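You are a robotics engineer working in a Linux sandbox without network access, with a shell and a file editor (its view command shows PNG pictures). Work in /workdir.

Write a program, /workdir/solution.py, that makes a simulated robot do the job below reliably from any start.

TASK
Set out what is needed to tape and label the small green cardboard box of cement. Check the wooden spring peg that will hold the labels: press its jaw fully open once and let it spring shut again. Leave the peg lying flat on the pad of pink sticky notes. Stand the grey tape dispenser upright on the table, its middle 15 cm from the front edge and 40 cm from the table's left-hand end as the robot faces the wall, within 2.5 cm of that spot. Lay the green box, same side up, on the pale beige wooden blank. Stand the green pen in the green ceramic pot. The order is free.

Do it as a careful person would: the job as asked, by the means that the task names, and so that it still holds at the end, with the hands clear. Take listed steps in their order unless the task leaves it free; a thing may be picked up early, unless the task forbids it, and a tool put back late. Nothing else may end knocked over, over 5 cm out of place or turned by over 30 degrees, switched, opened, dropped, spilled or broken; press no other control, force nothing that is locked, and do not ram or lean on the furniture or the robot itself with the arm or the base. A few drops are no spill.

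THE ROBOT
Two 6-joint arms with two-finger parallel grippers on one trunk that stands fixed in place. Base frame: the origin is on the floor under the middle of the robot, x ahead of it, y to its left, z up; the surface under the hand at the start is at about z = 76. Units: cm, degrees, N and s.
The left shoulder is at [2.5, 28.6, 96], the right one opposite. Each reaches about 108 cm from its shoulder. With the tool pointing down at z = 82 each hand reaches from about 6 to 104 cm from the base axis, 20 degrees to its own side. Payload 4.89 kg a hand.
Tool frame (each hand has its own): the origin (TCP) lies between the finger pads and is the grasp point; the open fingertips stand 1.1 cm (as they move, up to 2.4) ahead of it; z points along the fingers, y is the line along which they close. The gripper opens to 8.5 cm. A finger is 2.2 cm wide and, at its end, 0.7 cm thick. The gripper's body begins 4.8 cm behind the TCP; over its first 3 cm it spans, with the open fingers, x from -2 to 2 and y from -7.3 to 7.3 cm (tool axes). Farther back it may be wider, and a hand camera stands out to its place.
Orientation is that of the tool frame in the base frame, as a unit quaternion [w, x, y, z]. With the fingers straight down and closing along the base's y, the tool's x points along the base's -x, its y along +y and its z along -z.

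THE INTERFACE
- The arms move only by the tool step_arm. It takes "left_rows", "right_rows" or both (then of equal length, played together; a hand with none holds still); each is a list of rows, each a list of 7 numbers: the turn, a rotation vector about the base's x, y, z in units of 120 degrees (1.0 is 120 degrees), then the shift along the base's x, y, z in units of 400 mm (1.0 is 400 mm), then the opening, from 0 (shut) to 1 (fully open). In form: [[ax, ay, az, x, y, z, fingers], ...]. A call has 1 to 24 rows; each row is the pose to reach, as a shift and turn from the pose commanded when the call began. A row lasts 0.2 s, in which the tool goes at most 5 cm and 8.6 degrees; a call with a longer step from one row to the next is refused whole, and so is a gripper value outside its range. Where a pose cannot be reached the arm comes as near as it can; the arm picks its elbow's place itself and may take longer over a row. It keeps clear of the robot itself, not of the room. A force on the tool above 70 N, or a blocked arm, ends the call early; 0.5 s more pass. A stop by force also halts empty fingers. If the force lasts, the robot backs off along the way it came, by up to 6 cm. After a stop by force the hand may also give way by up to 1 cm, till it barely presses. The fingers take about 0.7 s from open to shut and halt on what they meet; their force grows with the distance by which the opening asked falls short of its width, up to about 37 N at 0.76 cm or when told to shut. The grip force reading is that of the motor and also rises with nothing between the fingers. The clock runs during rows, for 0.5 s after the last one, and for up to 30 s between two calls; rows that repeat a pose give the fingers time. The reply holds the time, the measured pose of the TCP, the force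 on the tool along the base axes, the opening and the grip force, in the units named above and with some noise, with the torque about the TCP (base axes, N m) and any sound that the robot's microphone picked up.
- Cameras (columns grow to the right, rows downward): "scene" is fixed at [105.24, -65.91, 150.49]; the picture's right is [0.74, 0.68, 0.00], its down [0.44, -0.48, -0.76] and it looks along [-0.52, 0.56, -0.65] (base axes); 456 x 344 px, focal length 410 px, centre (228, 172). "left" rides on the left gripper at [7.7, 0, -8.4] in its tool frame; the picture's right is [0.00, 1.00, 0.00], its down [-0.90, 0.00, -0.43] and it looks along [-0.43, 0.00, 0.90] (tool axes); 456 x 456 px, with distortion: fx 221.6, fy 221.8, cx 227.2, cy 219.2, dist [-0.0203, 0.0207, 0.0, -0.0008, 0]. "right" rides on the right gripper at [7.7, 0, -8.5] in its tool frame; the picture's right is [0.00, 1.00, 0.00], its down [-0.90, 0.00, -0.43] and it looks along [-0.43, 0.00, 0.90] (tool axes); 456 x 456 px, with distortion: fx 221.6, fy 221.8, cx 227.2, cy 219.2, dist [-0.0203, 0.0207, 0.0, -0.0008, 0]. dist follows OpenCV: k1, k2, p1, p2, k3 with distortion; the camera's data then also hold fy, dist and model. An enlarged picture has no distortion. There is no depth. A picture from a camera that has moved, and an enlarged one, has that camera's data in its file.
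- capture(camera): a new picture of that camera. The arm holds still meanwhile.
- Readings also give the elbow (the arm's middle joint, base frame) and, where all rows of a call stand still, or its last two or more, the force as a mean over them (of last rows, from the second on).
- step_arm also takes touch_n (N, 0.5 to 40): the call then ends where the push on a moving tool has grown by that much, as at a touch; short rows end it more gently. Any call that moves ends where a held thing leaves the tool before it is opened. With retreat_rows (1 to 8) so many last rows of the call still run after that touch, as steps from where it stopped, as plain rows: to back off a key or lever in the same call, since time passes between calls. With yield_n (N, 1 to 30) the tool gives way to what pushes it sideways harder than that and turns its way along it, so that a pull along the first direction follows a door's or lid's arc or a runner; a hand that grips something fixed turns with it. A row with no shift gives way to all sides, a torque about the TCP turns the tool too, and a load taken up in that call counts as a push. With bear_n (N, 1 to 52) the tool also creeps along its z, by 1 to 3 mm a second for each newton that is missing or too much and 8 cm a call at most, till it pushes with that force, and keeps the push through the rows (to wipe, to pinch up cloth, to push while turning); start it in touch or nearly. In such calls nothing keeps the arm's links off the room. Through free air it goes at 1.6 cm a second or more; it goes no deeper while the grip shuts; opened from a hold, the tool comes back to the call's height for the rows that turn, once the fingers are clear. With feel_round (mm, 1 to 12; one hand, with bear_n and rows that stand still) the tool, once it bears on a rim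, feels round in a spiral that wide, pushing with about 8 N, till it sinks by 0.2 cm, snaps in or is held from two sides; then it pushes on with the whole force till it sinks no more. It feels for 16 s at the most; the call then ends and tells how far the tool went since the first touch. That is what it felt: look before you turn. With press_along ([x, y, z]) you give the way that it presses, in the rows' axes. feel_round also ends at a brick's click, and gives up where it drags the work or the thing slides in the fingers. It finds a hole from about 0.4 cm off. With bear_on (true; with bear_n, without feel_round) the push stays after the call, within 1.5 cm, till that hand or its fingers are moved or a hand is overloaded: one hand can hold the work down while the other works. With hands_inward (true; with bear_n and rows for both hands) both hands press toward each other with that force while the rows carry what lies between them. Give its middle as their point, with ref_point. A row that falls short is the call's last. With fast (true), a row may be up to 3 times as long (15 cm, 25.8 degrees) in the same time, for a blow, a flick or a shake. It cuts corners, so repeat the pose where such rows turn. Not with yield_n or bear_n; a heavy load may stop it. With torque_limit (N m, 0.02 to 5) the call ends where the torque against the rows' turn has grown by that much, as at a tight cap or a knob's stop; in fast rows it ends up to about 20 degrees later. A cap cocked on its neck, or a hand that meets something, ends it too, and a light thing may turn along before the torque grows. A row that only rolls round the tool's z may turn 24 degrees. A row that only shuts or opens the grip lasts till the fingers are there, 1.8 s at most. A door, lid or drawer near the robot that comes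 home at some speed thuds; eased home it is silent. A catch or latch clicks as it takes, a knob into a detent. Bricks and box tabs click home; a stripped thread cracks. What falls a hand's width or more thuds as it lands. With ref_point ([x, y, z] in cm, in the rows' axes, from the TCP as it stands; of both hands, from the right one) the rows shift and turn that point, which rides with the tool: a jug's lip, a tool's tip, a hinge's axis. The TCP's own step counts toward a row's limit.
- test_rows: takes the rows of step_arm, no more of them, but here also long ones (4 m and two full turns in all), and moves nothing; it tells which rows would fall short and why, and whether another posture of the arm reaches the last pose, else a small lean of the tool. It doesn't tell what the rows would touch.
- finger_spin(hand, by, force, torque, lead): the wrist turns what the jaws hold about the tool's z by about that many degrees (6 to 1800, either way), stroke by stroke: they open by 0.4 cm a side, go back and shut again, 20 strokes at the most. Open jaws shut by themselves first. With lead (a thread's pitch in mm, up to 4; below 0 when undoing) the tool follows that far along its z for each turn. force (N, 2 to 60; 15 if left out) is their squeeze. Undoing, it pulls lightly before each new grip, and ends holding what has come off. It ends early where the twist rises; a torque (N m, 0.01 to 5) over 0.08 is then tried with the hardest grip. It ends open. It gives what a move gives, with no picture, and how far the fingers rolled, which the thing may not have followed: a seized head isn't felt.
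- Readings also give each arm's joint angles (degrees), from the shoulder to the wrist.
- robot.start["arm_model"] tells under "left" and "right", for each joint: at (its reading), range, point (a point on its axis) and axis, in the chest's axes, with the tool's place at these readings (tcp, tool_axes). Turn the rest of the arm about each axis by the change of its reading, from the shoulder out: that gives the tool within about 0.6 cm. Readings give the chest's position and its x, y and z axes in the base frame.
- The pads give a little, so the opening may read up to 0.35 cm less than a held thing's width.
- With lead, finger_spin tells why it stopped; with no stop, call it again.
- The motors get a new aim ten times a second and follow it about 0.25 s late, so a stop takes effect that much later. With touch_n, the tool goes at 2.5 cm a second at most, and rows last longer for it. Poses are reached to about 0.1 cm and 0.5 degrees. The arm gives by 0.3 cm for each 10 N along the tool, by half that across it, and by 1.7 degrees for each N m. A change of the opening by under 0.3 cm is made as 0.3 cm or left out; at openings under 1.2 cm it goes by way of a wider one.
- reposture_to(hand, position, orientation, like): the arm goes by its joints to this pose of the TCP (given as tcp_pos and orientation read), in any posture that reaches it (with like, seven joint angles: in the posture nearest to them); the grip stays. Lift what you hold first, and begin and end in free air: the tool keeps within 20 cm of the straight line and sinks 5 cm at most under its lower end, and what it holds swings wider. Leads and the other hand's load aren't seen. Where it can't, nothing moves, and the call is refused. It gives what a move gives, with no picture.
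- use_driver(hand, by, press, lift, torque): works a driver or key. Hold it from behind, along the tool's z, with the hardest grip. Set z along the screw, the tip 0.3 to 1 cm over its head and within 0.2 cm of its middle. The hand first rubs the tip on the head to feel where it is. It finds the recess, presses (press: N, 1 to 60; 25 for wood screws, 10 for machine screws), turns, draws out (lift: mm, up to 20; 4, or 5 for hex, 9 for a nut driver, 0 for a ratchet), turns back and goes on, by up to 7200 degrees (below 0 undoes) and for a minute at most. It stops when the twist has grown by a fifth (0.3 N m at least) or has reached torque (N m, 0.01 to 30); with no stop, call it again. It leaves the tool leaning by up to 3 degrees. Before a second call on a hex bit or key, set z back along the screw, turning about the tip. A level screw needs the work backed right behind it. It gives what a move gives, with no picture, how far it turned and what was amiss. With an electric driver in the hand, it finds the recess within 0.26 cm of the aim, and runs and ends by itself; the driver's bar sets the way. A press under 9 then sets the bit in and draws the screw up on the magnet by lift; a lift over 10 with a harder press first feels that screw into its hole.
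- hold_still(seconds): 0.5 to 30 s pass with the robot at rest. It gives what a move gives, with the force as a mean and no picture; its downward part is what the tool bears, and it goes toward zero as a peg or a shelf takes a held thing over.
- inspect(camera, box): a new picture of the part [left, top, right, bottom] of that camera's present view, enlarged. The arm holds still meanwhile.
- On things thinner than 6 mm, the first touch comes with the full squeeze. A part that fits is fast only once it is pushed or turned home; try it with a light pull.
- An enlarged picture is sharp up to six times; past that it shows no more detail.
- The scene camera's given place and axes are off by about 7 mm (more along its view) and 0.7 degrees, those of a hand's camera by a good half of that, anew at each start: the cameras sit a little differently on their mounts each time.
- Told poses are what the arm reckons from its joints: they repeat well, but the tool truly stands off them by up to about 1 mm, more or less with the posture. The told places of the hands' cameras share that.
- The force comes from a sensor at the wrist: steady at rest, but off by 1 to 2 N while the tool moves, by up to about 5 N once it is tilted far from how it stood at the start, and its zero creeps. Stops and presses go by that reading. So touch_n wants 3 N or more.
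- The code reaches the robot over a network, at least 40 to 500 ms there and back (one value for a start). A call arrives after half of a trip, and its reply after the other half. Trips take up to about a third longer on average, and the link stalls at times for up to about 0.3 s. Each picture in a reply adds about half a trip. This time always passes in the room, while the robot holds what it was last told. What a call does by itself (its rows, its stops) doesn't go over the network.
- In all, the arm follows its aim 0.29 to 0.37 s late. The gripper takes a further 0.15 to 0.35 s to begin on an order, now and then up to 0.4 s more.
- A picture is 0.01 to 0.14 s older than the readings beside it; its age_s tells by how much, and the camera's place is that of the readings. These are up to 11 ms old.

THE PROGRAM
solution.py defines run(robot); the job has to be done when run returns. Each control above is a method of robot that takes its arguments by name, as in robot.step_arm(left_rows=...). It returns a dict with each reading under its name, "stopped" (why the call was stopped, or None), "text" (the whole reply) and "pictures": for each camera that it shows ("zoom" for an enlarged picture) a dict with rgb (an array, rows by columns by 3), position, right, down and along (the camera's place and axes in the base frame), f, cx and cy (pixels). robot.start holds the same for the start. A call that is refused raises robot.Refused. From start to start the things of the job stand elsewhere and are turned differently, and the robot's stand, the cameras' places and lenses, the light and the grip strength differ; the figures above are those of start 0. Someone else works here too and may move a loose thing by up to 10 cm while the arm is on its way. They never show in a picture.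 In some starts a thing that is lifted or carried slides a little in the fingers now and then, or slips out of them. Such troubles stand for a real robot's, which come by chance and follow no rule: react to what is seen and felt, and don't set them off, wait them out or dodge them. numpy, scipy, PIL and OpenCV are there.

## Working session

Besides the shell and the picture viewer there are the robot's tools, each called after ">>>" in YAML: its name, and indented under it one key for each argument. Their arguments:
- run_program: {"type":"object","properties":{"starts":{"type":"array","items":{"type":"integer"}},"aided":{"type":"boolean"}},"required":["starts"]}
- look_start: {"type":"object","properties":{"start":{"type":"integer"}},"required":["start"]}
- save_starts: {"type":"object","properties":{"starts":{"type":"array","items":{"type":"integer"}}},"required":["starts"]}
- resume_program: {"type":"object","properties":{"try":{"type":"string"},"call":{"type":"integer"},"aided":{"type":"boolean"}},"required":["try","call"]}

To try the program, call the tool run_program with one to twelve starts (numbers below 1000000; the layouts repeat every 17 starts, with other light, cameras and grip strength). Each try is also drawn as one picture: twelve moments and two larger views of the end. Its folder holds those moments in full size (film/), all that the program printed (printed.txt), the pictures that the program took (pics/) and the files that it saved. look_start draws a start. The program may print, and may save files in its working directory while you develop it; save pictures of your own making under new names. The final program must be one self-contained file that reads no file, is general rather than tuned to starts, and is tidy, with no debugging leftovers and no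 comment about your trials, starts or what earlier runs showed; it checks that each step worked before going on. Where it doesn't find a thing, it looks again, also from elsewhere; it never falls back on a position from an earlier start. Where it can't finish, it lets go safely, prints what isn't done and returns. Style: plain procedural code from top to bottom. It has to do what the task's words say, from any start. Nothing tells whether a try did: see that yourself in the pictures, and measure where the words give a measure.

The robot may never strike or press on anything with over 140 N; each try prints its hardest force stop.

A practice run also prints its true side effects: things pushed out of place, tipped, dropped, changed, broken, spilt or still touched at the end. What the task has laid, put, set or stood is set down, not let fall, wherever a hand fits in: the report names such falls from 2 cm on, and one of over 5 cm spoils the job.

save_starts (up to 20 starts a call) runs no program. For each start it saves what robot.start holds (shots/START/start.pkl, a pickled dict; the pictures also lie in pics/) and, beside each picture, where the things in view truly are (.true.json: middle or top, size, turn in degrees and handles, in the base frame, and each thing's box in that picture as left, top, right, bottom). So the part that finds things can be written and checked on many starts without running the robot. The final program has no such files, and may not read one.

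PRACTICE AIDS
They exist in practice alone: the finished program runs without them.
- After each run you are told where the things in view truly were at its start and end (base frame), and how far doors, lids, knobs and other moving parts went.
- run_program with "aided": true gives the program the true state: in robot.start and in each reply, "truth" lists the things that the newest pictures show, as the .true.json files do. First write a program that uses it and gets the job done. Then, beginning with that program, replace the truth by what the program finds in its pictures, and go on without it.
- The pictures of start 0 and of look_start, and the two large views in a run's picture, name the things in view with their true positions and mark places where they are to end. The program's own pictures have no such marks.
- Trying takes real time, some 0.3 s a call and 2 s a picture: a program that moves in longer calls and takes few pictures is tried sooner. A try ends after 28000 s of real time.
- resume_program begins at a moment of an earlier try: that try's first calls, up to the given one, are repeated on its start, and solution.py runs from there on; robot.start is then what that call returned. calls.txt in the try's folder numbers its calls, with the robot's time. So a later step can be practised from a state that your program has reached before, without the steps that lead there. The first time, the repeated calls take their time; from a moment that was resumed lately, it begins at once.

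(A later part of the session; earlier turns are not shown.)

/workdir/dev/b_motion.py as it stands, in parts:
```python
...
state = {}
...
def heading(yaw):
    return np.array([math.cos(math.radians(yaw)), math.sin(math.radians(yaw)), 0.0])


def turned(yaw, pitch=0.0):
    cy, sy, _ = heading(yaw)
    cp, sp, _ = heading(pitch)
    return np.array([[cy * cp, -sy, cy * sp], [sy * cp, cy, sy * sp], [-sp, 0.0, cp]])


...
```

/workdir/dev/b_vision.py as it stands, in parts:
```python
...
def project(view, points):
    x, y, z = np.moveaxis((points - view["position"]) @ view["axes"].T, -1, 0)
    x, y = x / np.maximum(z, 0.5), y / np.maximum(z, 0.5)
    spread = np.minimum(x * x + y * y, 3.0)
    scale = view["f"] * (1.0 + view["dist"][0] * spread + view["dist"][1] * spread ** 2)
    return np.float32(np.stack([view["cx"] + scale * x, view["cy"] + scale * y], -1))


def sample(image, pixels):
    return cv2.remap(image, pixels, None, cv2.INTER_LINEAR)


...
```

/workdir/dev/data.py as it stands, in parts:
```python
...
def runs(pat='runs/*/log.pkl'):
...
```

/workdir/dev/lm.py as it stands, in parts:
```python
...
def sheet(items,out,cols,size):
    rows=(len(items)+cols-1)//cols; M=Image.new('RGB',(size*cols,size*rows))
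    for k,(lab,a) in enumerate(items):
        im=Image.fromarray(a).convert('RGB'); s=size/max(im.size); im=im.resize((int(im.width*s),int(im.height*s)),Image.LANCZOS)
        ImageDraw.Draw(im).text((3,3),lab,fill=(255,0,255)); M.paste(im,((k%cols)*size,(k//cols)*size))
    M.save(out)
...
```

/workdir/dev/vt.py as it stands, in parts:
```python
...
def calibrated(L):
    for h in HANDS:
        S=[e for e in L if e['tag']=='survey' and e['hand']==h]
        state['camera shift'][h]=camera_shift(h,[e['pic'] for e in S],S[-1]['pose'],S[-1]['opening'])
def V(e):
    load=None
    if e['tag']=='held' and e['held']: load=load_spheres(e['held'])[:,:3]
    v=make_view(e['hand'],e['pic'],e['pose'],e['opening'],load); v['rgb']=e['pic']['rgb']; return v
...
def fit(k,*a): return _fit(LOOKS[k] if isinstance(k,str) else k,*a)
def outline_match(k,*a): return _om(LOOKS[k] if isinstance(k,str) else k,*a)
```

```bash
cd /workdir; cat dev/b_job.py dev/b_log.py
```

```text
def photograph(hand):
    return state["robot"].capture(camera=hand)["pictures"][hand]


def glance(hand):
    load = load_spheres(state["held"])[:, :3] if state["held"] else None
    return make_view(hand, photograph(hand), pose_of(hand), reading(hand, "grip_width"), load)


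def locate(name, views, low, high):
    """Finds a thing within a rectangle of the table and notes its place; False if it isn't seen there."""
    best_place, best_score = None, LIKENESS[name]
    for guess in candidates(name, views, low, high, 4):
        base = lies_on(name, guess)
        place, score = fit(LOOKS[name], guess + [0.0, 0.0, SIZE[base][2] if base else 0.0, 0.0], views)
        if name == "peg":
            beyond = np.outer([-1.0, 1.0], np.linspace(4.3, 6.0, 6))[..., None] * heading(place[3])
            score -= from_above(views, "pale", place[:3] + beyond + [0.0, 0.0, 1.0]).mean(1).max() / 2
        if score > best_score:
            best_place, best_score = place, score
    if best_place is not None:
        state["places"][name] = best_place
    return best_place is not None


def locate_near(name, view):
    middle = state["places"][name][:2]
    return locate(name, [view], middle - 12.0, middle + 12.0)


def is_at(name, place, view):
    """Whether a view shows the thing at a place; None if that place is mostly hidden."""
    contrast, seen, whole = outline_match(LOOKS[name], place, view, 0.45)
    if seen < 0.6 * whole:
        return None
    found, score = fit(LOOKS[name], place, [view])
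    return score > 0.3 and not has_moved(place, found)


def has_moved(before, after):
    return np.linalg.norm(after[:2] - before[:2]) > 1.5 or abs(wrap(2 * (after[3] - before[3]))) > 24.0


def look(hand, name):
    """Looks for a thing near its last place, and notes any other of the job's things that is seen to have moved."""
    view = glance(hand)
    for other, place in list(state["places"].items()):
        in_use = other in state["done"] or other in [BASE[thing] for thing in state["done"]]
        if other != name and not in_use and not state["held"] and is_at(other, place, view) is False:
            locate_near(other, view)
    if not locate_near(name, view):
        del state["places"][name]
        raise Setback(f"the {name} is not where it was")
    return view


def survey():
    """Looks the table over from many places with both hands, and from others each time."""
    shift = 5.0 * heading(120.0 * state["surveys"]) * (state["surveys"] > 0) - [3.0 * (state["surveys"] > 0), 0.0, 0.0]
    state["surveys"] += 1
    shots = {hand: [] for hand in HANDS}
    for hand in HANDS:
        rise(hand)
        state["opening"][hand] = FULL_OPENING
    for x, y, yaw, pitch in STATIONS:
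        sweep({hand: [x + shift[0], y + shift[1] + 28.0 * SIDE[hand], TABLE_Z + 32.0, yaw * SIDE[hand], pitch] for hand in HANDS})
        for hand in HANDS:
            shots[hand].append((photograph(hand), pose_of(hand), reading(hand, "grip_width")))
    views = []
    for hand in HANDS:
        if state["surveys"] == 1:
            state["camera shift"][hand] = camera_shift(hand, [shot[0] for shot in shots[hand]], *shots[hand][-1][1:])
        views += [make_view(hand, *shot) for shot in shots[hand]]
    state["corner"] = table_corner(views)
    low, high = np.array([state["corner"][0] + 1.0, -70.0]), state["corner"][:2] + [66.0, -1.0]
    for name in ("pad", "blank", "pot", "peg", "dispenser", "box", "pen"):
        if name not in state["done"] and name not in [BASE[thing] for thing in state["done"]]:
            state["places"].pop(name, None)
            locate(name, views, low, high)
    state["clutter"] = clutter_points(views, low, high + [8.0, 0.0])


def need(*names):
    """Makes sure that the places of these things are known."""
    for attempt in range(3):
        missing = [name for name in names if name and name not in state["places"]]
        if state["corner"] is not None and not missing:
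            return
        if attempt < 2:
            survey()
    raise Setback(f"the {' and the '.join(missing)} could not be found")


def hover_over(name, pose):
    """The pose straight above a grasp from which the thing is looked at."""
    return raised(pose, state["places"][name][2] + SIZE[name][2] + 7.0 - pose[2])


def tail_first(place, view):
    """The peg's place with its yaw toward the jaw: the gap between its tails shows dark from the side."""
    side = 0.5 * np.sign(offset_on(place, view["position"])[1])
    patches = np.array([[(end * x, side, z) for x in np.linspace(0.5, 1.7, 9) for z in (0.4, 0.55, 0.7)] for end in (-1, 1)])
    _, blue, light = sample(view["tones"], project(view, patches @ turned(place[3]).T + place[:3])).mean(1).T
    return place + [0.0, 0.0, 0.0, 180.0 * np.argmin(light - blue)]


def press(hand, place, yaw):
    """Presses the peg's upper tail down to its stop and lets it up; tells what the fingers felt."""
    tail = place[:3] - 3.4 * heading(place[3]) + [0.0, 0.0, SIZE["peg"][2]]
    touch = tool_pose([0.0, 0.0, tip_reach(0.0)], tail, yaw, 0.0)
    set_opening(hand, 0.0)
    move(hand, raised(touch, 5.0), raised(touch, 2.0), stride=2.0)
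    move(hand, raised(touch, 0.8), stride=0.5, touch_n=5.0)
    rest, sunk, felt = reading(hand, "contact_force")[2], -0.8, "no stop"
    for count, depth in enumerate((1.3, 0.7, 0.35, 0.3, 0.3)):
        send({hand: [np.array([0.0, 0.0, 0.0, 0.0, 0.0, -depth * share]) for share in (0.33, 0.67, 1.0, 1.0, 1.0)]})
        force, before, sunk = reading(hand, "contact_force")[2] - rest, sunk, touch[2] - pose_of(hand)[2]
        trace("press", round(sunk, 2), round(force, 1))
        if count == 0 and force < 2.0:
            felt = "nothing"
            break
        if force > 13.0 and (sunk - before < 0.15 or count == 0):
            felt = "open" if 0.6 < sunk < 1.15 else "rigid"
            break
    move(hand, raised(touch, 0.8), stride=0.4)
    move(hand, raised(touch, 5.0))
    return felt


def test_peg():
    rigid_end = None
    for _ in range(6):
        place = state["places"]["peg"]
        tree = obstacles("peg", lies_on("peg", place))
        poses = [tool_pose([0.0, 0.0, tip_reach(0.0)], place[:3] + [0.0, 0.0, 0.4], place[3] + turn, 0.0) for turn in (90.0, -90.0)]
        cost, hand, pose = min(((stance_cost(hand, tree, hand_spheres(0.0), pose, 10.0) + 1.5 * (hand == "left"), hand, pose)
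                                for hand in HANDS for pose in poses), key=lambda option: option[0])
        if cost == math.inf:
            raise Setback("the peg is out of reach")
        travel(hand, hover_over("peg", pose) - [*(4.0 * heading(pose[3])), 0.0, 0.0])
        view = look(hand, "peg")
        if has_moved(place, state["places"]["peg"]):
            rigid_end = None
            continue
        place = tail_first(state["places"]["peg"], view)
        if rigid_end is not None and abs(wrap(place[3] - rigid_end)) < 90.0:
            place[3] += 180.0
        felt = press(hand, place, pose[3] + wrap(2 * (place[3] + 90.0 - pose[3])) / 2)
        if felt == "open":
            state["peg tested"] = True
            return
        rigid_end = place[3] if felt == "rigid" else None
    raise Setback("its jaw did not open")


def take(name):
    """Grips a thing; returns the hand and whether that hand can bring it all the way."""
    doubted = None
    for _ in range(6):
        before = state["places"][name]
        _, hand, pose = plan_transfer(name, goal_of(name))
        direct = hand is not None
        if not direct:
            _, hand, pose = plan_transfer(name, halfway_goal(name))
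        if hand is None:
            raise Setback("it is out of reach")
        trace("plan", name, hand, round(_, 1), pose.round(1))
        travel(hand, hover_over(name, pose))
        look(hand, name)
        place = state["places"][name]
        if has_moved(before, place):
            continue
        _, pose, hold = nearest(grips(name), pose)
        state["opening"][hand] = GRIP[name][0]
        move(hand, hover_over(name, pose), hover_over(name, pose), raised(pose, min(SIZE[name][2], 5.0) + 0.5), stride=2.5)
        if (doubted is not None and not has_moved(doubted, place)) or is_at(name, place, glance(hand)) is not False:
            break
        doubted = place
        move(hand, hover_over(name, pose))
    else:
        raise Setback("it does not stay in one place")
    if move(hand, pose, stride=0.5, touch_n=5.0) and pose_of(hand)[2] > pose[2] + 0.4:
        raise Setback("the fingers met something on the way down")
    width = set_opening(hand, GRIP[name][2])
    trace("grip", width, reading(hand, "gripper_force"))
    if abs(width - SIZE[name][1] + 0.1) > 0.5:
        raise Setback(f"the fingers closed to {width:.1f} cm")
    state["held"] = hold
    return hand, direct


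def way_in(goal, end):
    """The shift from where a thing is let go back to where its last, straight approach begins."""
    if goal["on"] == "pot":
        return 8.5 * np.array([*(-math.tan(math.radians(PEN_LEAN)) * heading(end[3])[:2]), 1.0, 0.0, 0.0])
    return np.array([0.0, 0.0, 2.0, 0.0, 0.0])


def carry(hand, end, lift=0.0):
    chain = plan_carry(hand, state["held"], raised(pose_of(hand), lift), end)
    trace("carry", [c.round().astype(int).tolist() for c in chain])
    move(hand, *chain, stride=3.0)


def choose_drop(hand, goal):
    cost, end = best_drop(hand, state["held"], goal, pose_of(hand), obstacles(state["held"]["name"], goal["on"]))
    if end is None:
        raise Setback("its goal is out of reach")
    return end


def bring_to_base(hand, name):
    """Carries the held thing to where its base can be seen, till that is seen to stay put; returns the pose to let go at."""
    base, lift = BASE[name], 2.0
    for _ in range(4):
        before, goal = state["places"][base], goal_of(name)
        end = choose_drop(hand, goal)
        lookout = end + way_in(goal, end)
        if base == "blank":
            spheres = np.vstack([hand_spheres(SIZE[name][1]), load_spheres(state["held"])])
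            sides = [lookout + [*(5.0 * heading(end[3] + turn)), 0.0, 0.0] for turn in (90.0, -90.0)]
            lookout = min((raised(pose, dz) for pose in sides for dz in (0.0, 2.0)), key=lambda pose: pose[2] / 2
                          + stance_cost(hand, obstacles(name), spheres, pose, 2.0) + np.linalg.norm(pose[:2] - pose_of(hand)[:2]) / 10.0)
        carry(hand, lookout, lift)
        look(hand, base)
        lift = 0.0
        if not has_moved(before * [1, 1, 1, base == "blank"], state["places"][base] * [1, 1, 1, base == "blank"]):
            return nearest(drops(state["held"], goal_of(name)), end)[1]
    raise Setback(f"the {base} does not stay in one place")


def set_down(hand, goal, end, lift):
    name, lead = state["held"]["name"], way_in(goal, end)
    carry(hand, end + lead, lift)
    step = lead / lead[2]
    move(hand, end + (lead if goal["on"] == "pot" else 1.3 * step), stride=2.5)
    touched = move(hand, end - 1.3 * step, stride=0.35, touch_n=4.0)
    trace("set down", touched, (pose_of(hand) - end)[:3].round(2))
    if pose_of(hand)[2] > end[2] + (2.5 if goal["on"] == "pot" else 1.4):
        move(hand, end + lead + step, stride=2.5)
        raise Setback("it met something on the way down")
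    state["places"][name] = held_place(hand)
    state["held"] = None
    set_opening(hand, GRIP[name][0])
    pose = pose_of(hand)
    if goal["on"] == "pot":
        back = pose + [*(-5.0 * tool_axes(pose)[:, 2]), 0.0, 0.0]
        move(hand, back, raised(back, 6.0), stride=2.5)
    else:
        move(hand, raised(pose, SIZE[name][2] + 5.0), stride=2.5)


def held_place(hand):
    """The place on the table under the held thing."""
    pose = pose_of(hand)
    x, y, _ = pose[:3] + tool_axes(pose) @ state["held"]["foot"]
    return np.array([x, y, TABLE_Z, pose[3]])


def transfer(name):
    hand, direct = take(name)
    if direct and BASE[name]:
        end = bring_to_base(hand, name)
        set_down(hand, goal_of(name), end, 0.0)
    else:
        goal = goal_of(name) if direct else halfway_goal(name)
        set_down(hand, goal, choose_drop(hand, goal), 2.0)


def view_from_above(point):
    """Looks down on a point of the room with whichever hand gets there most easily."""
    options = []
    for hand in HANDS:
        here = pose_of(hand)
        for yaw in here[3] + np.arange(0.0, 360.0, 45.0):
            for pitch in (0.0, here[4], -20.0, 20.0):
                pose = tool_pose([0.0, 0.0, 9.0], point, yaw, np.clip(pitch, -20.0, 20.0))
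                cost = stance_cost(hand, obstacles(), hand_spheres(FULL_OPENING), pose, 1.0)
                options.append((cost + np.abs(unwound(hand, pose) - here).sum() / 30.0 + 3.0 * (hand != state["busy hand"]), hand, pose))
    cost, hand, pose = min(options, key=lambda option: option[0])
    if cost == math.inf:
        raise Setback("its place is out of reach")
    travel(hand, pose)
    return hand


def pen_in_pot(view):
    """Whether the pen is seen leaning in the pot, either end up."""
    pot, scores = state["places"]["pot"], []
    for pitch in (-56.0, 124.0):
        parts = [(material, (corners - [0.0, 0.0, 0.55]) @ turned(0.0, pitch).T + [1.4, 0.0, 6.35]) for material, corners in LOOKS["pen"]]
        guess = max((np.array([*pot[:3], yaw]) for yaw in range(0, 360, 6)), key=lambda place: outline_match(parts, place, view, 0.5)[0])
        place, score = fit(parts, guess, [view])
        scores.append(score * (np.linalg.norm(place[:2] - pot[:2]) < 2.0))
    return max(scores) > 0.33


def is_in_place(name):
    """Looks whether a thing is where the task wants it."""
    if name == "pen":
        hand = view_from_above(state["places"]["pot"][:3] + [0.0, 0.0, 12.0])
        if pen_in_pot(look(hand, "pot")):
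            state["places"].pop("pen", None)
            return True
        state["places"].pop("pen", None)
        return False
    view = look(view_from_above(state["places"][name][:3] + [0.0, 0.0, SIZE[name][2]]), name)
    place, base = state["places"][name], BASE[name]
    if base is None:
        return np.linalg.norm(place[:2] - dispenser_spot()[:2]) < 1.8
    if is_at(base, state["places"][base], view) is False and not locate_near(base, view):
        del state["places"][base]
        return False
    return (np.abs(offset_on(state["places"][base], place[:3])[:2]) < 1.5).all()


def recover(trouble):
    """Frees the busy hand and lifts it clear, putting back what it still holds."""
    hand, hold = state["busy hand"], state["held"]
    if hold and not isinstance(trouble, Slip):
        place = state["places"][hold["name"]]
        goal = {"on": lies_on(hold["name"], place), "spots": [(0.0, place[:3], place[3])]}
        try:
            set_down(hand, goal, choose_drop(hand, goal), 1.0)
        except Slip:
            pass
        except Setback:
            move(hand, raised(pose_of(hand), TABLE_Z + 1.0 - pose_of(hand)[2]), stride=0.5, touch_n=4.0)
    if state["held"]:
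        state["places"][hold["name"]] = held_place(hand)
        state["held"] = None
    set_opening(hand, max(reading(hand, "grip_width") + 1.0, GRIP[hold["name"]][0] if hold else 0.0))
    rise(hand)


def next_job(pending):
    """The first job that no other thing still to be moved stands in the way of."""
    for name in pending:
        if len(pending) == 1 or any(thing and thing not in state["places"] for thing in (name, BASE[name])):
            return name
        if plan_transfer(name, goal_of(name))[0] <= plan_transfer(name, goal_of(name), pending)[0] + 4.0:
            return name
    return pending[0]


def do_job(name):
    need(name, BASE[name])
    if name == "peg" and not state["peg tested"]:
        test_peg()
    transfer(name)
    if is_in_place(name):
        state["done"].append(name)


def check_again(name):
    state["done"].remove(name)
    if is_in_place(name):
        state["done"].append(name)


def attempt(step, name):
    try:
        step(name)
    except Setback as trouble:
        print(f"{name}: {trouble}")
        try:
            recover(trouble)
        except Setback as further:
            print(f"{name}: {further}")


def run(robot):
    state.update({"robot": robot, "readings": robot.start, "opening": dict.fromkeys(HANDS, FULL_OPENING),
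                  "camera shift": {}, "surveys": 0, "corner": None, "places": {}, "clutter": np.zeros((1, 3)),
                  "busy hand": "right", "held": None, "peg tested": False, "done": []})
    tries = dict.fromkeys(BASE, 0)
    attempt(need, "peg")
    for _ in range(3):
        while pending := [name for name in BASE if name not in state["done"] and tries[name] < 6]:
            name = next_job(pending)
            tries[name] += 1
            attempt(do_job, name)
        finished = list(state["done"])
        for name in finished[-2::-1]:
            attempt(check_again, name)
        if len(state["done"]) == len(finished):
            break
    for hand in HANDS:
        attempt(park, hand)
    for name in BASE:
        if name not in state["done"]:
            print(f"Not done: the {name} is not in its place.")
    if not state["peg tested"]:
        print("Not done: the peg's jaw has not been pressed open.")


import pickle, sys, traceback
LOG = []
def trace(*a):
    print(round(state["readings"]["clock"]), *a, file=open("trace.txt", "a"))
_attempt = attempt
_recover = recover
def recover(trouble):
    trace("SETBACK", trouble, pose_of(state["busy hand"]).round(1))
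    _recover(trouble)
def photograph(hand):
    r = state["robot"].capture(camera=hand)
    stack = [f.name for f in traceback.extract_stack()]
    tag = "survey" if "survey" in stack else "check" if "is_in_place" in stack else "held" if state["held"] else "side" if "test_peg" in stack else "hover" if "look" in stack else "low"
    f = sys._getframe(2)
    LOG.append(dict(tag=tag, name=f.f_locals.get("name"), hand=hand, pic=r["pictures"][hand], truth=r.get("truth", []), pose=pose_of(hand),
                    opening=reading(hand, "grip_width"), clock=state["readings"]["clock"], held=state["held"], places=dict(state["places"])))
    return r["pictures"][hand]
_run = run
def run(robot):
    np.set_printoptions(suppress=True)
    try:
        _run(robot)
    finally:
        pickle.dump(LOG, open("log.pkl", "wb"))
```

View /workdir/start0/pics/000_scene.png

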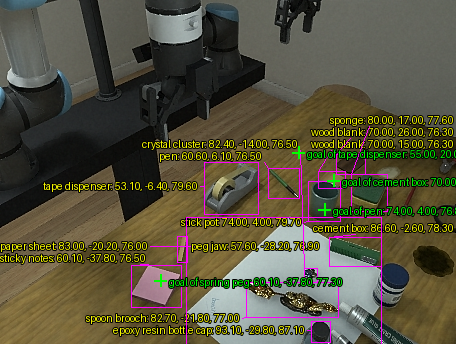

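```bash
cd /workdir; cat dev/vt.py dev/t1.py dev/t3.py dev/t4.py dev/t5.py dev/t7.py; ls runs; nproc; free -g
```

```text
import sys; sys.path.insert(0,'/workdir/dev')
from data import *
from lm import sheet
for f in ('b_motion','b_plan','b_vision'): exec(open(f'/workdir/dev/{f}.py').read(),globals())
state['camera shift']={'left':np.zeros(3),'right':np.zeros(3)}
np.set_printoptions(precision=2,suppress=True,linewidth=200)
PAL={"wood":(70,50,10),"paper":(130,130,130),"pale":(255,150,0),"pink":(255,0,200),"green":(0,255,0),"teal":(0,200,255),"grey":(60,60,255),"cream":(255,255,120),"black":(150,0,0)}
def paint(v):
    return np.clip(sum(v['maps'][k][...,None]*np.array(c) for k,c in PAL.items()),0,255).astype(np.uint8)
def calibrated(L):
    for h in HANDS:
        S=[e for e in L if e['tag']=='survey' and e['hand']==h]
        state['camera shift'][h]=camera_shift(h,[e['pic'] for e in S],S[-1]['pose'],S[-1]['opening'])
def V(e):
    load=None
    if e['tag']=='held' and e['held']: load=load_spheres(e['held'])[:,:3]
    v=make_view(e['hand'],e['pic'],e['pose'],e['opening'],load); v['rgb']=e['pic']['rgb']; return v
SYM={'pot':1e-9,'pad':90,'peg':180,'blank':180,'dispenser':180}
def err(name,p,t):
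    d=(p[:3]-t[:3])@turned(t[3]); s=SYM.get(name,360)
    return np.array([d[0],d[1],(p[3]-t[3]+s/2)%s-s/2])
def draw(v,name,p,col=(255,0,0),im=None):
    im=v['rgb'].copy() if im is None else im
    for m,c in LOOKS[name]:
        cv2.polylines(im,[np.int32(cv2.convexHull(project(v,c@turned(p[3]).T+p[:3]))*16)],True,col,1,cv2.LINE_AA,4)
    return im

_fit,_om=fit,outline_match
def fit(k,*a): return _fit(LOOKS[k] if isinstance(k,str) else k,*a)
def outline_match(k,*a): return _om(LOOKS[k] if isinstance(k,str) else k,*a)
exec(open('/workdir/dev/vt.py').read())
import time
R={}
for name,L in runs():
    t0=time.time(); calibrated(L); S=[e for e in L if e['tag']=='survey']; vs=[V(e) for e in S]
    T={}
    for e in S: T.update(e['T'])
    tf=S[0]['tf']; low=np.array([tf[0]-13+1,-62]); high=np.array([tf[0]-13+62,tf[1]+79])
    for k in LOOKS:
        F=sorted([fit(k,c,vs) for c in candidates(k,vs,low,high,3)],key=lambda f:-f[1])
        other=max([f[1] for f in F if np.linalg.norm(f[0][:2]-F[0][0][:2])>3]+[0])
        R.setdefault(k,[]).append([*err(k,F[0][0],T[k]),F[0][1],other])
    print(name,state['camera shift']['left'],state['camera shift']['right'],round(time.time()-t0))
for k,r in R.items():
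    r=np.array(r); print(f'{k:10} mean',r[:,:3].mean(0),'max',np.abs(r[:,:3]).max(0),'score',r[:,3].min().round(2),r[:,3].mean().round(2),'other',r[:,4].max().round(2),'gap',(r[:,3]-r[:,4]).min().round(2))
exec(open('/workdir/dev/vt.py').read())
R={}; bad=[]
BASE={'peg':'pad','box':'blank','pen':'pot'}
for name,L in runs():
    calibrated(L)
    for i,e in enumerate(L):
        if e['tag'] in('survey','zoom','pressed') or e['opening']<0.5 or (e['tag'],e['name'])==('held','box'): continue
        k=e['name']
        if e['tag']=='held': k=BASE.get(k)
        if e['tag']=='placed' and k=='pen': k='pot'
        if k is None or k not in e['T'] or e['T'][k][4]>5: continue
        v=V(e); t=e['T'][k]; rng=np.random.default_rng(i); c=t[:2]+rng.uniform(-4,4,2)
        F=sorted([fit(k,g,[v]) for g in candidates(k,[v],c-12,c+12,3)],key=lambda f:-f[1])
        p,s=F[0]; other=max([f[1] for f in F if np.linalg.norm(f[0][:2]-p[:2])>3]+[0])
        d=(p[:3]-t[:3])@turned(e['pose'][3]); d[2]=err(k,p,t)[2]
        if np.abs(d[:2]).max()>1 or abs(d[2])>8: bad.append((f'{name} {i} {k} {e["tag"]} {s:.2f}',draw(v,k,p,im=draw(v,k,t,(0,0,255))))); print('BAD',bad[-1][0],d); continue
        R.setdefault((k,e['tag']),[]).append([*d,s,other])
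for k,r in sorted(R.items()):
    r=np.array(r); print(f'{k[0]:10}{k[1]:7}{len(r):3} mean',r[:,:3].mean(0),'sd',r[:,:3].std(0),'score',r[:,3].min().round(2),r[:,3].mean().round(2),'other',r[:,4].max().round(2))
if bad: sheet(bad[:12],'out/a.png',4,400)
exec(open('/workdir/dev/vt.py').read())
import time
ims=[]
for name,L in runs('runs/%s/log.pkl'%sys.argv[1]):
    calibrated(L); S=[e for e in L if e['tag']=='survey'][:18]; vs=[V(e) for e in S]; tf=S[0]['tf']
    c=table_corner(vs); t0=time.time()
    g,h=relief(vs,np.array([c[0]+10,c[1]-115]),np.array([c[0]+74,c[1]-5]))
    print(name,c-[tf[0]-13,tf[1]+80,76,0],round(time.time()-t0,1))
    rgb=0;w=1e-12
    for v in vs:
        px=project(v,g+[0,0,76]); ray=v['position']-g-[0,0,76]; tr=(sample(v['clear'],px)*ray[...,2]**8/np.sum(ray*ray,-1)**6)[...,None]*1e4
        rgb=rgb+tr*sample(v['rgb'],px); w=w+tr
    a=np.uint8(rgb/w); b=cv2.applyColorMap(np.uint8(np.clip(h*17,0,255)),cv2.COLORMAP_TURBO)[...,::-1]; b=np.where(h[...,None]>0,b,a//2)
    ims.append(cv2.resize(b if len(sys.argv)>2 else np.hstack([a,b]),None,fx=2.5,fy=2.5,interpolation=cv2.INTER_NEAREST))
if len(sys.argv)>2:
    ims=[i[:320,:550] for i in ims]; ims+=[ims[0]*0]*(-len(ims)%3); ims=[np.hstack(ims[i:i+3]) for i in range(0,len(ims),3)]
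cv2.imwrite('out/a.png',np.vstack(ims)[:,:,::-1])
exec(open('/workdir/dev/vt.py').read())
k=sys.argv[1]; out=[]
def crop(v,p,r=60):
    im=draw(v,k,p); u=project(v,p[:3]); im=cv2.copyMakeBorder(im,r,r,r,r,0); u=np.clip(u,0,455).astype(int); return im[u[1]:u[1]+2*r,u[0]:u[0]+2*r]
for name,L in runs():
    calibrated(L); S=[e for e in L if e['tag']=='survey']; vs=[V(e) for e in S]; T={}
    for e in S: T.update(e['T'])
    tf=S[0]['tf']; low=np.array([tf[0]-13+1,-62]); high=np.array([tf[0]-13+62,tf[1]+79])
    for c in candidates(k,vs,low,high,4):
        p,s=fit(k,c,vs)
        if np.linalg.norm(p[:2]-T[k][:2])>4:
            v=max(vs,key=lambda v:outline_match(k,p,v,.4)[0]); out.append((s,f'S {s:.2f}',crop(v,p,40)))
    for e in L:
        if e['name']==k and e['tag'] in('side','hover','low','placed') and e['opening']>1:
            v=V(e); t=e['T'][k]
            for c in candidates(k,[v],t[:2]-13,t[:2]+13,4):
                p,s=fit(k,c,[v])
                if np.linalg.norm(p[:2]-t[:2])>4: out.append((s,f'{e["tag"]} {s:.2f}',crop(v,p,90)))
out.sort(key=lambda o:-o[0]); sheet([o[1:] for o in out[:16]],'out/a.png',8,170)
exec(open('/workdir/dev/vt.py').read())
src=open('/workdir/dev/b_job.py').read(); exec(src.replace('max(scores) > 0.33','max(scores)'))
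items=[]; seen=set()
for name,L in runs('runs/00[89]*/log.pkl'):
    calibrated(L); o=[]; b=[]
    for e in L:
        if e['tag']=='check' and e['name']=='pot':
            v=V(e); state['places']={'pot':fit('pot',e['T']['pot'][:4],[v])[0]}; s=pen_in_pot(v); o.append(round(float(s),2))
            if s<0.4: items.append((f'{name} {s:.2f}',v['rgb']))
        if e['tag']=='hover' and e['name']=='box' and 'pot' in e['T'] and e['T'].get('pen',[0]*5)[4]<5:
            v=V(e); state['places']={'pot':e['T']['pot'][:4]}; b.append(round(float(pen_in_pot(v)),2))
        if 0 and e['name']=='blank':
            v=V(e); p,s=fit('blank',e['places']['blank'],[v]); print('   blank',err('blank',p,e['T']['blank']),round(s,2),end='')
        k=round(e['opening']/1.5)
        if 0:
            seen.add(k); v=V(e); im=v['rgb'].copy(); cs,_=cv2.findContours(np.uint8(v['clear']),cv2.RETR_LIST,cv2.CHAIN_APPROX_NONE); cv2.drawContours(im,cs,-1,(255,0,0),1); items.append((str(e['opening']),im))
    print(name,o,'empty',b)
if items: sheet(items[:10],'out/a.png',5,300)
002_start0
003_start0
005_start2
006_start1
007_start19
007_start20
007_start21
007_start24
007_start26
007_start28
007_start30
007_start32
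008_start38
009_start34
009_start39
009_start40
009_start42
009_start44
009_start46
009_start48
009_start50
010_start50
2
               total        used        free      shared  buff/cache   available
Mem:               3           0           2           0           0           3
Swap:              0           0           0
```

```bash
cd /workdir; cat dev/data.py dev/lm.py; cat runs/009_start39/trace.txt | head -60; cat > dev/t8.py <<'E'
exec(open('/workdir/dev/vt.py').read())
items=[]
for name,L in runs('runs/009_start4[02]/log.pkl'):
    for e in L:
        if e['name'] in('box','blank','pot') and e['tag'] in('hover','held','check'): items.append((f"{name} {e['tag']} {e['name']}",e['pic']['rgb']))
sheet(items[:12],'out/a.png',4,400)
E
python dev/t8.py
```

```text
import pickle,glob,numpy as np
TRUE = {"peg": "spring peg", "pad": "sticky notes", "dispenser": "tape dispenser", "box": "cement box", "blank": "wood blank", "pen": "pen", "pot": "stick pot"}
def runs(pat='runs/*/log.pkl'):
    for f in sorted(glob.glob('/workdir/'+pat)):
        L=pickle.load(open(f,'rb'))
        if not L or 'name' not in L[0] or not L[0].get('truth'): continue
        tf=[t for e in L for t in e['truth'] if t['name']=='table front'][0]['top']
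        for e in L:
            e['tf']=tf; e['T']={}
            for t in e['truth']:
                if t['name']=='wood blank' and abs(t['centre'][0]-tf[0]-17)<0.3 and abs(t['centre'][1]-tf[1]-46)<0.3: continue
                for k,v in TRUE.items():
                    if t['name']==v and 'centre' in t:
                        e['T'][k]=np.array([*t['centre'][:2],t['foot_top_z'][0],t['yaw']+(180 if k=='pen' else 0),t['tilt']])
        yield f.split('/')[-2],L
import pickle,sys,numpy as np
from PIL import Image, ImageDraw
def sheet(items,out,cols,size):
    rows=(len(items)+cols-1)//cols; M=Image.new('RGB',(size*cols,size*rows))
    for k,(lab,a) in enumerate(items):
        im=Image.fromarray(a).convert('RGB'); s=size/max(im.size); im=im.resize((int(im.width*s),int(im.height*s)),Image.LANCZOS)
        ImageDraw.Draw(im).text((3,3),lab,fill=(255,0,255)); M.paste(im,((k%cols)*size,(k//cols)*size))
    M.save(out)
if __name__=='__main__':
    L=pickle.load(open(sys.argv[1]+'/log.pkl','rb'))
    sheet([(f"{i} {e['name']} {e['tag']}",e['pic']['rgb']) for i,e in enumerate(L) if e['tag']!='survey'],'out/a.png',5,300)
45 press 0.21 6.2
46 press 0.82 9.0
48 press 0.91 16.9
51 plan peg right 17.0 [ 52.5 -44.6  78.7  14.   10. ]
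61 grip 0.97 19.8
61 carry [[52, -45, 84, 15, 10], [52, -45, 84, 15, 10], [39, 0, 84, -21, 10]]
66 carry [[39, 0, 86, -21, 10], [39, 0, 86, -21, 10], [39, 0, 86, -21, 10]]
70 set down True [ 0.06 -0.05 -0.05]
76 plan dispenser right 0.6 [52.9 -6.1 79.2 90.4  0. ]
86 SETBACK the fingers met something on the way down [53.  -6.6 81.9 89.8 -0.1]
88 plan dispenser right 0.6 [53.  -6.7 79.2 90.   0. ]
89 plan dispenser right 0.6 [ 45.3 -11.2  79.2  86.8   0. ]
101 grip 5.81 20.0
101 carry [[45, -12, 82, 85, 0], [48, 6, 82, 85, 0], [50, 25, 82, 85, 0]]
107 set down True [0.03 0.09 2.03]
108 SETBACK it met something on the way down [50.  24.5 82.2 85.   0.6]
108 carry [[50, 24, 83, 85, 1], [48, 6, 83, 85, 0], [45, -12, 83, 85, 0]]
114 plan dispenser right 0.5 [48.6 13.3 79.2 85.1  0. ]
115 plan dispenser right 0.4 [49.3 20.9 79.2 84.5  0. ]
127 grip 5.81 19.7
127 carry [[49, 21, 81, 85, 0], [50, 23, 81, 85, 0], [50, 25, 81, 85, 0]]
131 set down True [0.01 0.02 0.02]
136 plan box right 0.9 [84.4  0.5 78.8 84.6  0. ]
149 grip 2.2 6.2
149 carry [[84, 0, 89, 88, 0], [72, 10, 89, 91, 0], [60, 19, 89, 94, 0]]
154 carry [[60, 19, 89, 94, 0], [62, 20, 89, 94, 0], [65, 20, 89, 93, 0]]
159 set down True [0.06 0.08 0.2 ]
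165 plan pen right 4.8 [ 56.1   8.4  78.8 179.6  25. ]
175 grip 0.97 19.4
175 carry [[56, 9, 81, 179, 25], [56, 9, 96, 130, -47], [73, 7, 96, 130, -47]]
179 carry [[73, 7, 96, 130, -47], [73, 7, 96, 130, -47], [73, 7, 96, 130, -47]]
189 set down True [-0.07 -0.03 -0.29]
207 SETBACK the peg is not where it was [ 40.6  -2.   86.7 130.7 -19.8]
231 plan peg right 30.1 [ 66.9  19.8  79.3 274.5  10. ]
245 SETBACK the fingers met something on the way down [ 67.1  20.7  81.2 -81.   10.4]
248 plan peg right 27.9 [ 67.   20.6  79.3 279.2  10. ]
254 SETBACK the fingers met something on the way down [ 67.1  20.5  81.2 -84.9   9.9]
258 plan peg right 27.7 [ 67.1  20.6  79.3 275.2  10. ]
264 SETBACK the fingers met something on the way down [ 67.1  20.5  81.2 -85.8  10. ]
267 plan peg right 27.2 [ 67.1  20.5  79.3 274.3  10. ]
273 SETBACK the fingers met something on the way down [ 67.1  20.5  81.2 -86.7  10. ]
276 plan peg right 27.9 [ 67.1  20.5  79.3 273.2  10. ]
282 SETBACK the fingers met something on the way down [ 67.1  20.5  81.2 -87.2  10.2]
343 SETBACK the pen could not be found [ 75.9 -14.1 108.  140.   15.2]
400 SETBACK the pen could not be found [ 68.4 -18.2 108.  140.1  15.1]
455 SETBACK the pen could not be found [ 68.5  -9.7 108.  140.   15.3]
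514 SETBACK the pen could not be found [ 75.9 -14.  108.1 140.   14.9]
572 SETBACK the pen could not be found [ 68.5 -18.4 108.  139.6  15.1]
```

View /workdir/out/a.png

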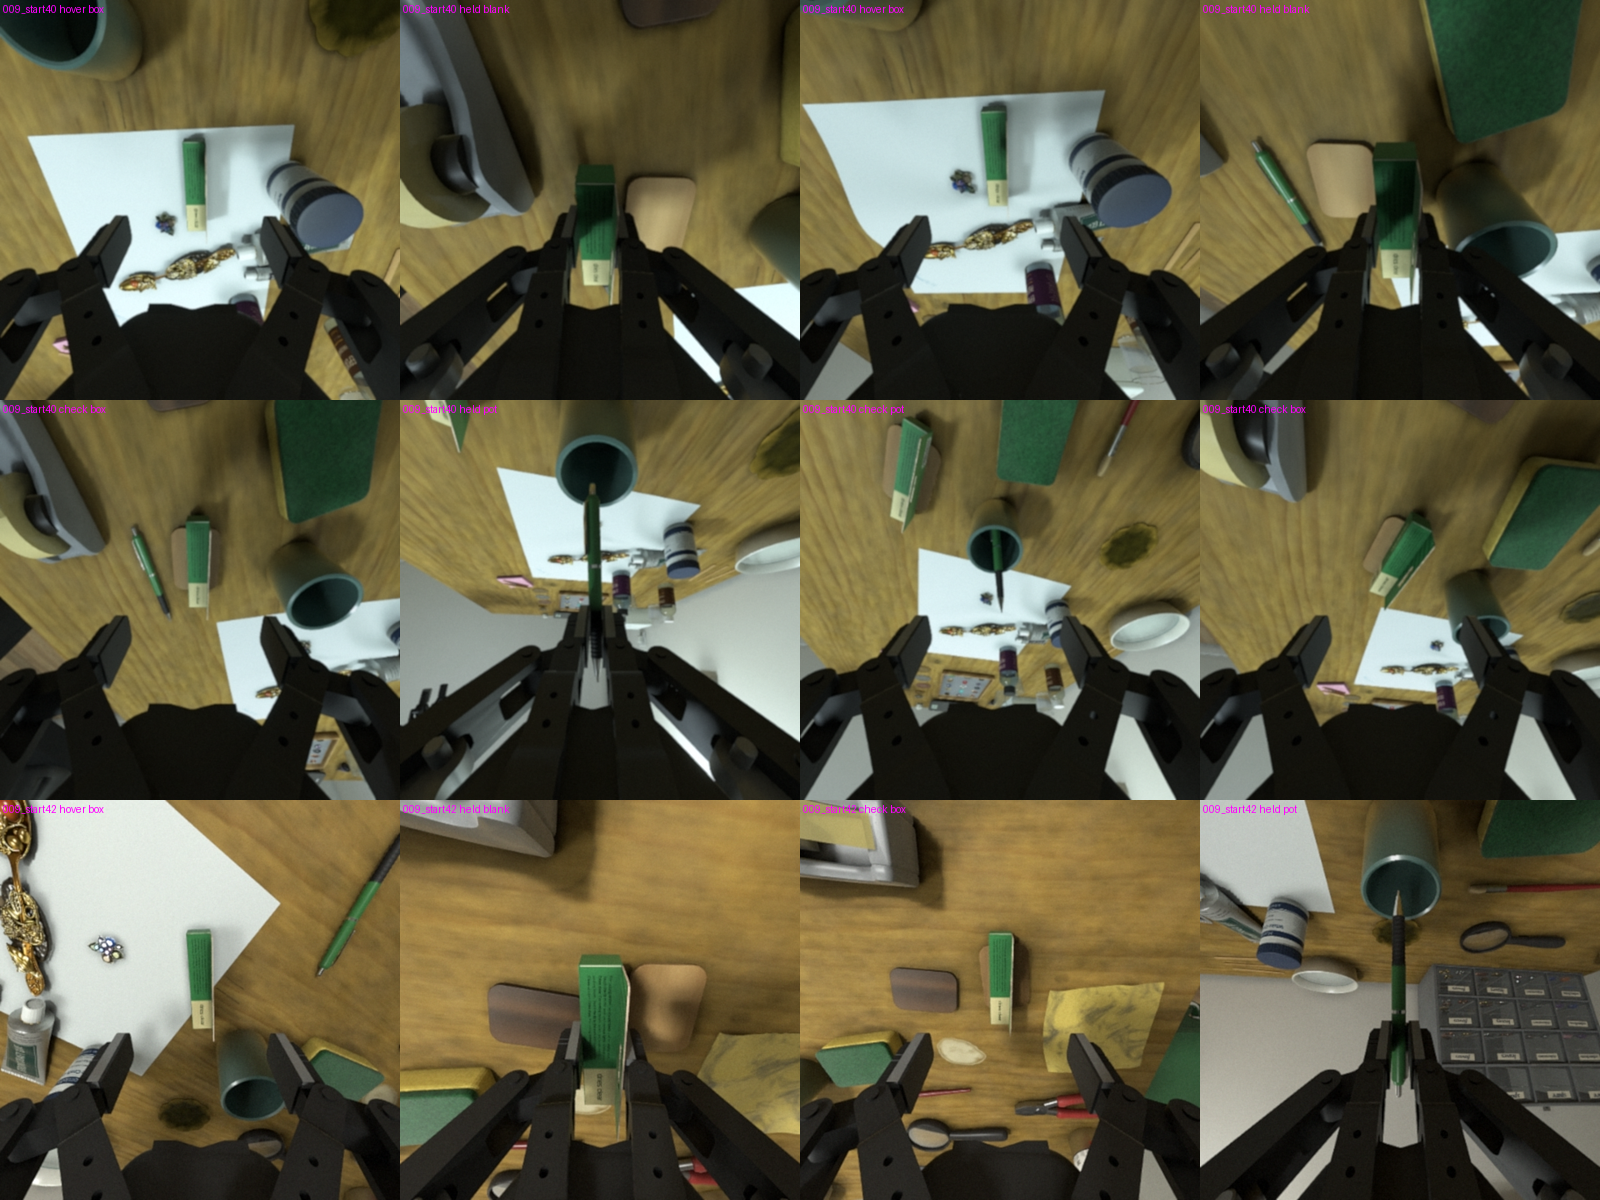

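```bash
cd /workdir; cat > dev/t7.py <<'E'
exec(open('/workdir/dev/vt.py').read())
import itertools
def pen_in_pot(view):
    pot, best = state["places"]["pot"], 0.0
    colours = view["tones"] * np.float32([1.5, 1.5, 1.0])
    for yaw, lean, aside in itertools.product(range(0, 360, 4), (30.0, 36.0), (-0.5, 0.0, 0.5)):
        along, side, _ = turned(yaw, lean - 90.0).T
        line = pot[:3] + 1.4 * heading(yaw) + aside * side + [0.0, 0.0, 6.9] + np.outer(np.linspace(-1.5, 5.5, 16), along)
        across = np.cross(along, line - view["position"])
        across /= np.linalg.norm(across, axis=1, keepdims=True)
        pixels = project(view, np.array([line, line + 1.1 * across, line - 1.1 * across]))
        middle, *sides = sample(colours, pixels)
        contrast = np.linalg.norm(sides - middle, axis=-1).min(0) * sample(view["clear"], pixels).min(0)
        best = max(best, np.percentile(contrast, Q))
    return best
items=[]; D=[]
for name,L in runs('runs/0*/log.pkl'):
    calibrated(L); o=[]; b=[]
    for e in L:
        if (e['tag'],e['name']) in(('check','pot'),('placed','pen')) and 'pot' in e['T']:
            v=V(e); D.append((1,name,v,fit('pot',e['T']['pot'][:4],[v])[0]))
        if e['tag'] in('hover','check') and e['name']!='pot' and 'pot' in e['T'] and e['T'].get('pen',[0]*5)[4]<5 and 'pen' in e['T']:
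            v=V(e); c,s,w=outline_match('pot',e['T']['pot'][:4],v,.4)
            if s>0.9*w: D.append((0,name,v,e['T']['pot'][:4]))
        if D: D[-1][2].pop('maps',0)
for Q in (20,35,50):
    R={0:[],1:[]}
    for k,name,v,p in D:
        state['places']={'pot':p}; R[k].append(pen_in_pot(v))
    print(Q,'true',np.sort(R[1]),'\n empty',len(R[0]),np.sort(R[0])[::-1][:15])
E
time python dev/t7.py
```

```text
20 true [0.82 1.05 1.15 1.27 1.29 1.29 1.3  1.32 1.38 1.38 1.43 1.47 1.61 1.61 1.8 ] 
 empty 2 [0.34 0.12]
35 true [0.91 1.14 1.16 1.31 1.34 1.41 1.43 1.43 1.45 1.49 1.66 1.68 1.69 1.74 1.99] 
 empty 2 [0.42 0.13]
50 true [0.96 1.32 1.36 1.36 1.5  1.5  1.52 1.55 1.6  1.68 1.73 1.76 1.77 1.78 2.1 ] 
 empty 2 [0.49 0.18]
real	0m7.612s
user	0m7.167s
sys	0m0.588s
```

```bash
cd /workdir; python - <<'E'
s=open('dev/t7.py').read()
s=s.replace("if e['tag'] in('hover','check') and e['name']!='pot'","if e['tag'] in('hover','check','survey') and e['name']!='pot' and 'pot' in e['T'] and np.linalg.norm(e['pic']['position']-e['T']['pot'][:3])<46")
s=s.replace("if s>0.9*w","if s>0.8*w")
open('dev/t7.py','w').write(s)
E
time python dev/t7.py
```

```text
20 true [0.82 1.05 1.15 1.27 1.29 1.29 1.3  1.32 1.38 1.38 1.43 1.47 1.61 1.61 1.8 ] 
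 empty 62 [0.99 0.9  0.78 0.77 0.76 0.66 0.6  0.55 0.55 0.52 0.52 0.51 0.49 0.49 0.48]
35 true [0.91 1.14 1.16 1.31 1.34 1.41 1.43 1.43 1.45 1.49 1.66 1.68 1.69 1.74 1.99] 
 empty 62 [1.   0.92 0.87 0.84 0.81 0.78 0.74 0.69 0.67 0.67 0.64 0.59 0.58 0.58 0.57]
50 true [0.96 1.32 1.36 1.36 1.5  1.5  1.52 1.55 1.6  1.68 1.73 1.76 1.77 1.78 2.1 ] 
 empty 62 [1.12 0.95 0.93 0.92 0.86 0.84 0.82 0.76 0.74 0.74 0.73 0.73 0.71 0.7  0.68]
real	0m21.069s
user	0m20.611s
sys	0m0.624s
```

```bash
cd /workdir; python - <<'E'
s=open('dev/t7.py').read()
s=s.replace('* sample(view["clear"], pixels).min(0)','* sample(view["clear"], pixels).min(0) * sample(ink, pixels)[0]')
s=s.replace('    for yaw, lean','    ink = np.maximum(view["maps"]["green"], view["maps"]["black"])\n    for yaw, lean')
s=s.replace("        if D: D[-1][2].pop('maps',0)\n","        if D: D[-1][2]['maps']={k:D[-1][2]['maps'][k] for k in('green','black')}\n")
open('dev/t7.py','w').write(s)
E
time python dev/t7.py
```

```text
20 true [0.82 0.85 0.87 0.95 1.05 1.24 1.29 1.29 1.3  1.32 1.33 1.38 1.43 1.47 1.61] 
 empty 62 [0.7  0.4  0.33 0.32 0.26 0.24 0.22 0.22 0.18 0.18 0.15 0.15 0.15 0.15 0.14]
35 true [0.91 0.93 0.97 1.06 1.14 1.31 1.33 1.34 1.41 1.43 1.45 1.49 1.62 1.69 1.74] 
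 empty 62 [0.73 0.42 0.37 0.35 0.35 0.3  0.3  0.27 0.25 0.24 0.23 0.23 0.22 0.2  0.2 ]
50 true [0.96 1.01 1.11 1.19 1.23 1.32 1.41 1.5  1.5  1.52 1.6  1.63 1.67 1.73 1.78] 
 empty 62 [1.01 0.47 0.44 0.44 0.44 0.41 0.4  0.36 0.36 0.33 0.31 0.3  0.3  0.3  0.29]
real	0m21.374s
user	0m20.840s
sys	0m0.724s
```

```bash
cd /workdir; python dev/t4.py '009_start3[49]'; python - <<'E'
import pickle,numpy as np
L=pickle.load(open('/workdir/runs/009_start39/log.pkl','rb'))
T={}
for e in L[:18]:
    for t in e['truth']: T[(t['name'],tuple(np.round(t.get('centre',t.get('top')),0)))]=t
tf=[t for t in T.values() if t['name']=='table front'][0]['top']
for t in T.values():
    if 'centre' in t: print(t['name'],np.round(np.array(t['centre'][:2])-[tf[0]-13,tf[1]+80],1),t.get('size'),t.get('foot_top_z'))
E
```

```text
009_start34 [-0.1 -0.1  0.  -0. ] 1.3
009_start39 [-0.63 -0.53  0.    0.63] 1.3
peg jaw [  16.5 -110.1] None None
spring peg [  17.1 -109.9] [7.2, 1.0, 0.6] [76.0, 76.6]
sticky notes [  3.9 -65.1] [7.6, 7.6, 1.0] [76.0, 77.0]
tape dispenser [ 18.1 -71.6] [15.0, 5.8, 7.2] [76.0, 83.2]
pen [ 24.6 -56.3] [14.2, 1.2, 1.0] [76.0, 77.0]
stick pot [ 37.5 -57.1] [6.6, 6.6, 7.5] [76.0, 83.5]
cement box [ 49.6 -64.7] [10.4, 2.2, 4.6] [76.0, 80.6]
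wood blank [ 30. -45.] [8.0, 5.6, 0.6] [76.0, 76.6]
brooch base [  30.  -110.5] [5.7, 5.7, 0.2] [76.0, 76.2]
brooch base [  30.3 -118.5] [5.7, 5.7, 0.2] [76.0, 76.2]
sponge [ 40. -43.] None None
cabochon [  40.1 -111.2] [2.5, 1.8, 0.6] [76.5, 77.1]
wood blank [ 30. -34.] [8.0, 5.6, 0.6] [76.0, 76.6]
metal leaf [  39.8 -116.5] [3.4, 2.1, 0.4] [76.5, 76.9]
brooch base [  30.6 -126.5] [5.7, 5.7, 0.2] [76.0, 76.2]
polishing cloth [ 36. -11.] None None
crystal cluster [ 42.4 -74. ] [3.6, 2.7, 0.9] [76.0, 77.0]
spoon brooch [ 42.7 -81.8] [8.2, 17.5, 2.0] [76.0, 78.0]
paper sheet [ 43.  -80.2] None None
epoxy resin bottle cap [ 53.1 -89.8] [2.8, 2.8, 1.6] [86.3, 87.9]
cement box flap [ 49.3 -70. ] None None
glue jar lid [ 57.  -68.7] [5.0, 5.0, 1.4] [83.1, 84.6]
epoxy resin bottle [ 53.1 -89.8] [4.9, 4.9, 11.6] [76.0, 87.6]
craft glue tube cap [ 52.4 -77.3] [1.8, 1.8, 2.0] [77.1, 79.2]
metal leaf [  45.2 -112. ] [3.4, 2.1, 0.4] [76.5, 76.9]
ring [  50.4 -111.4] [2.0, 2.0, 0.5] [76.5, 77.0]
cabochon [  45.3 -116.7] [2.5, 1.8, 0.6] [76.5, 77.1]
glue brush [ 48.5 -37. ] [16.0, 1.1, 1.1] [75.8, 77.1]
```

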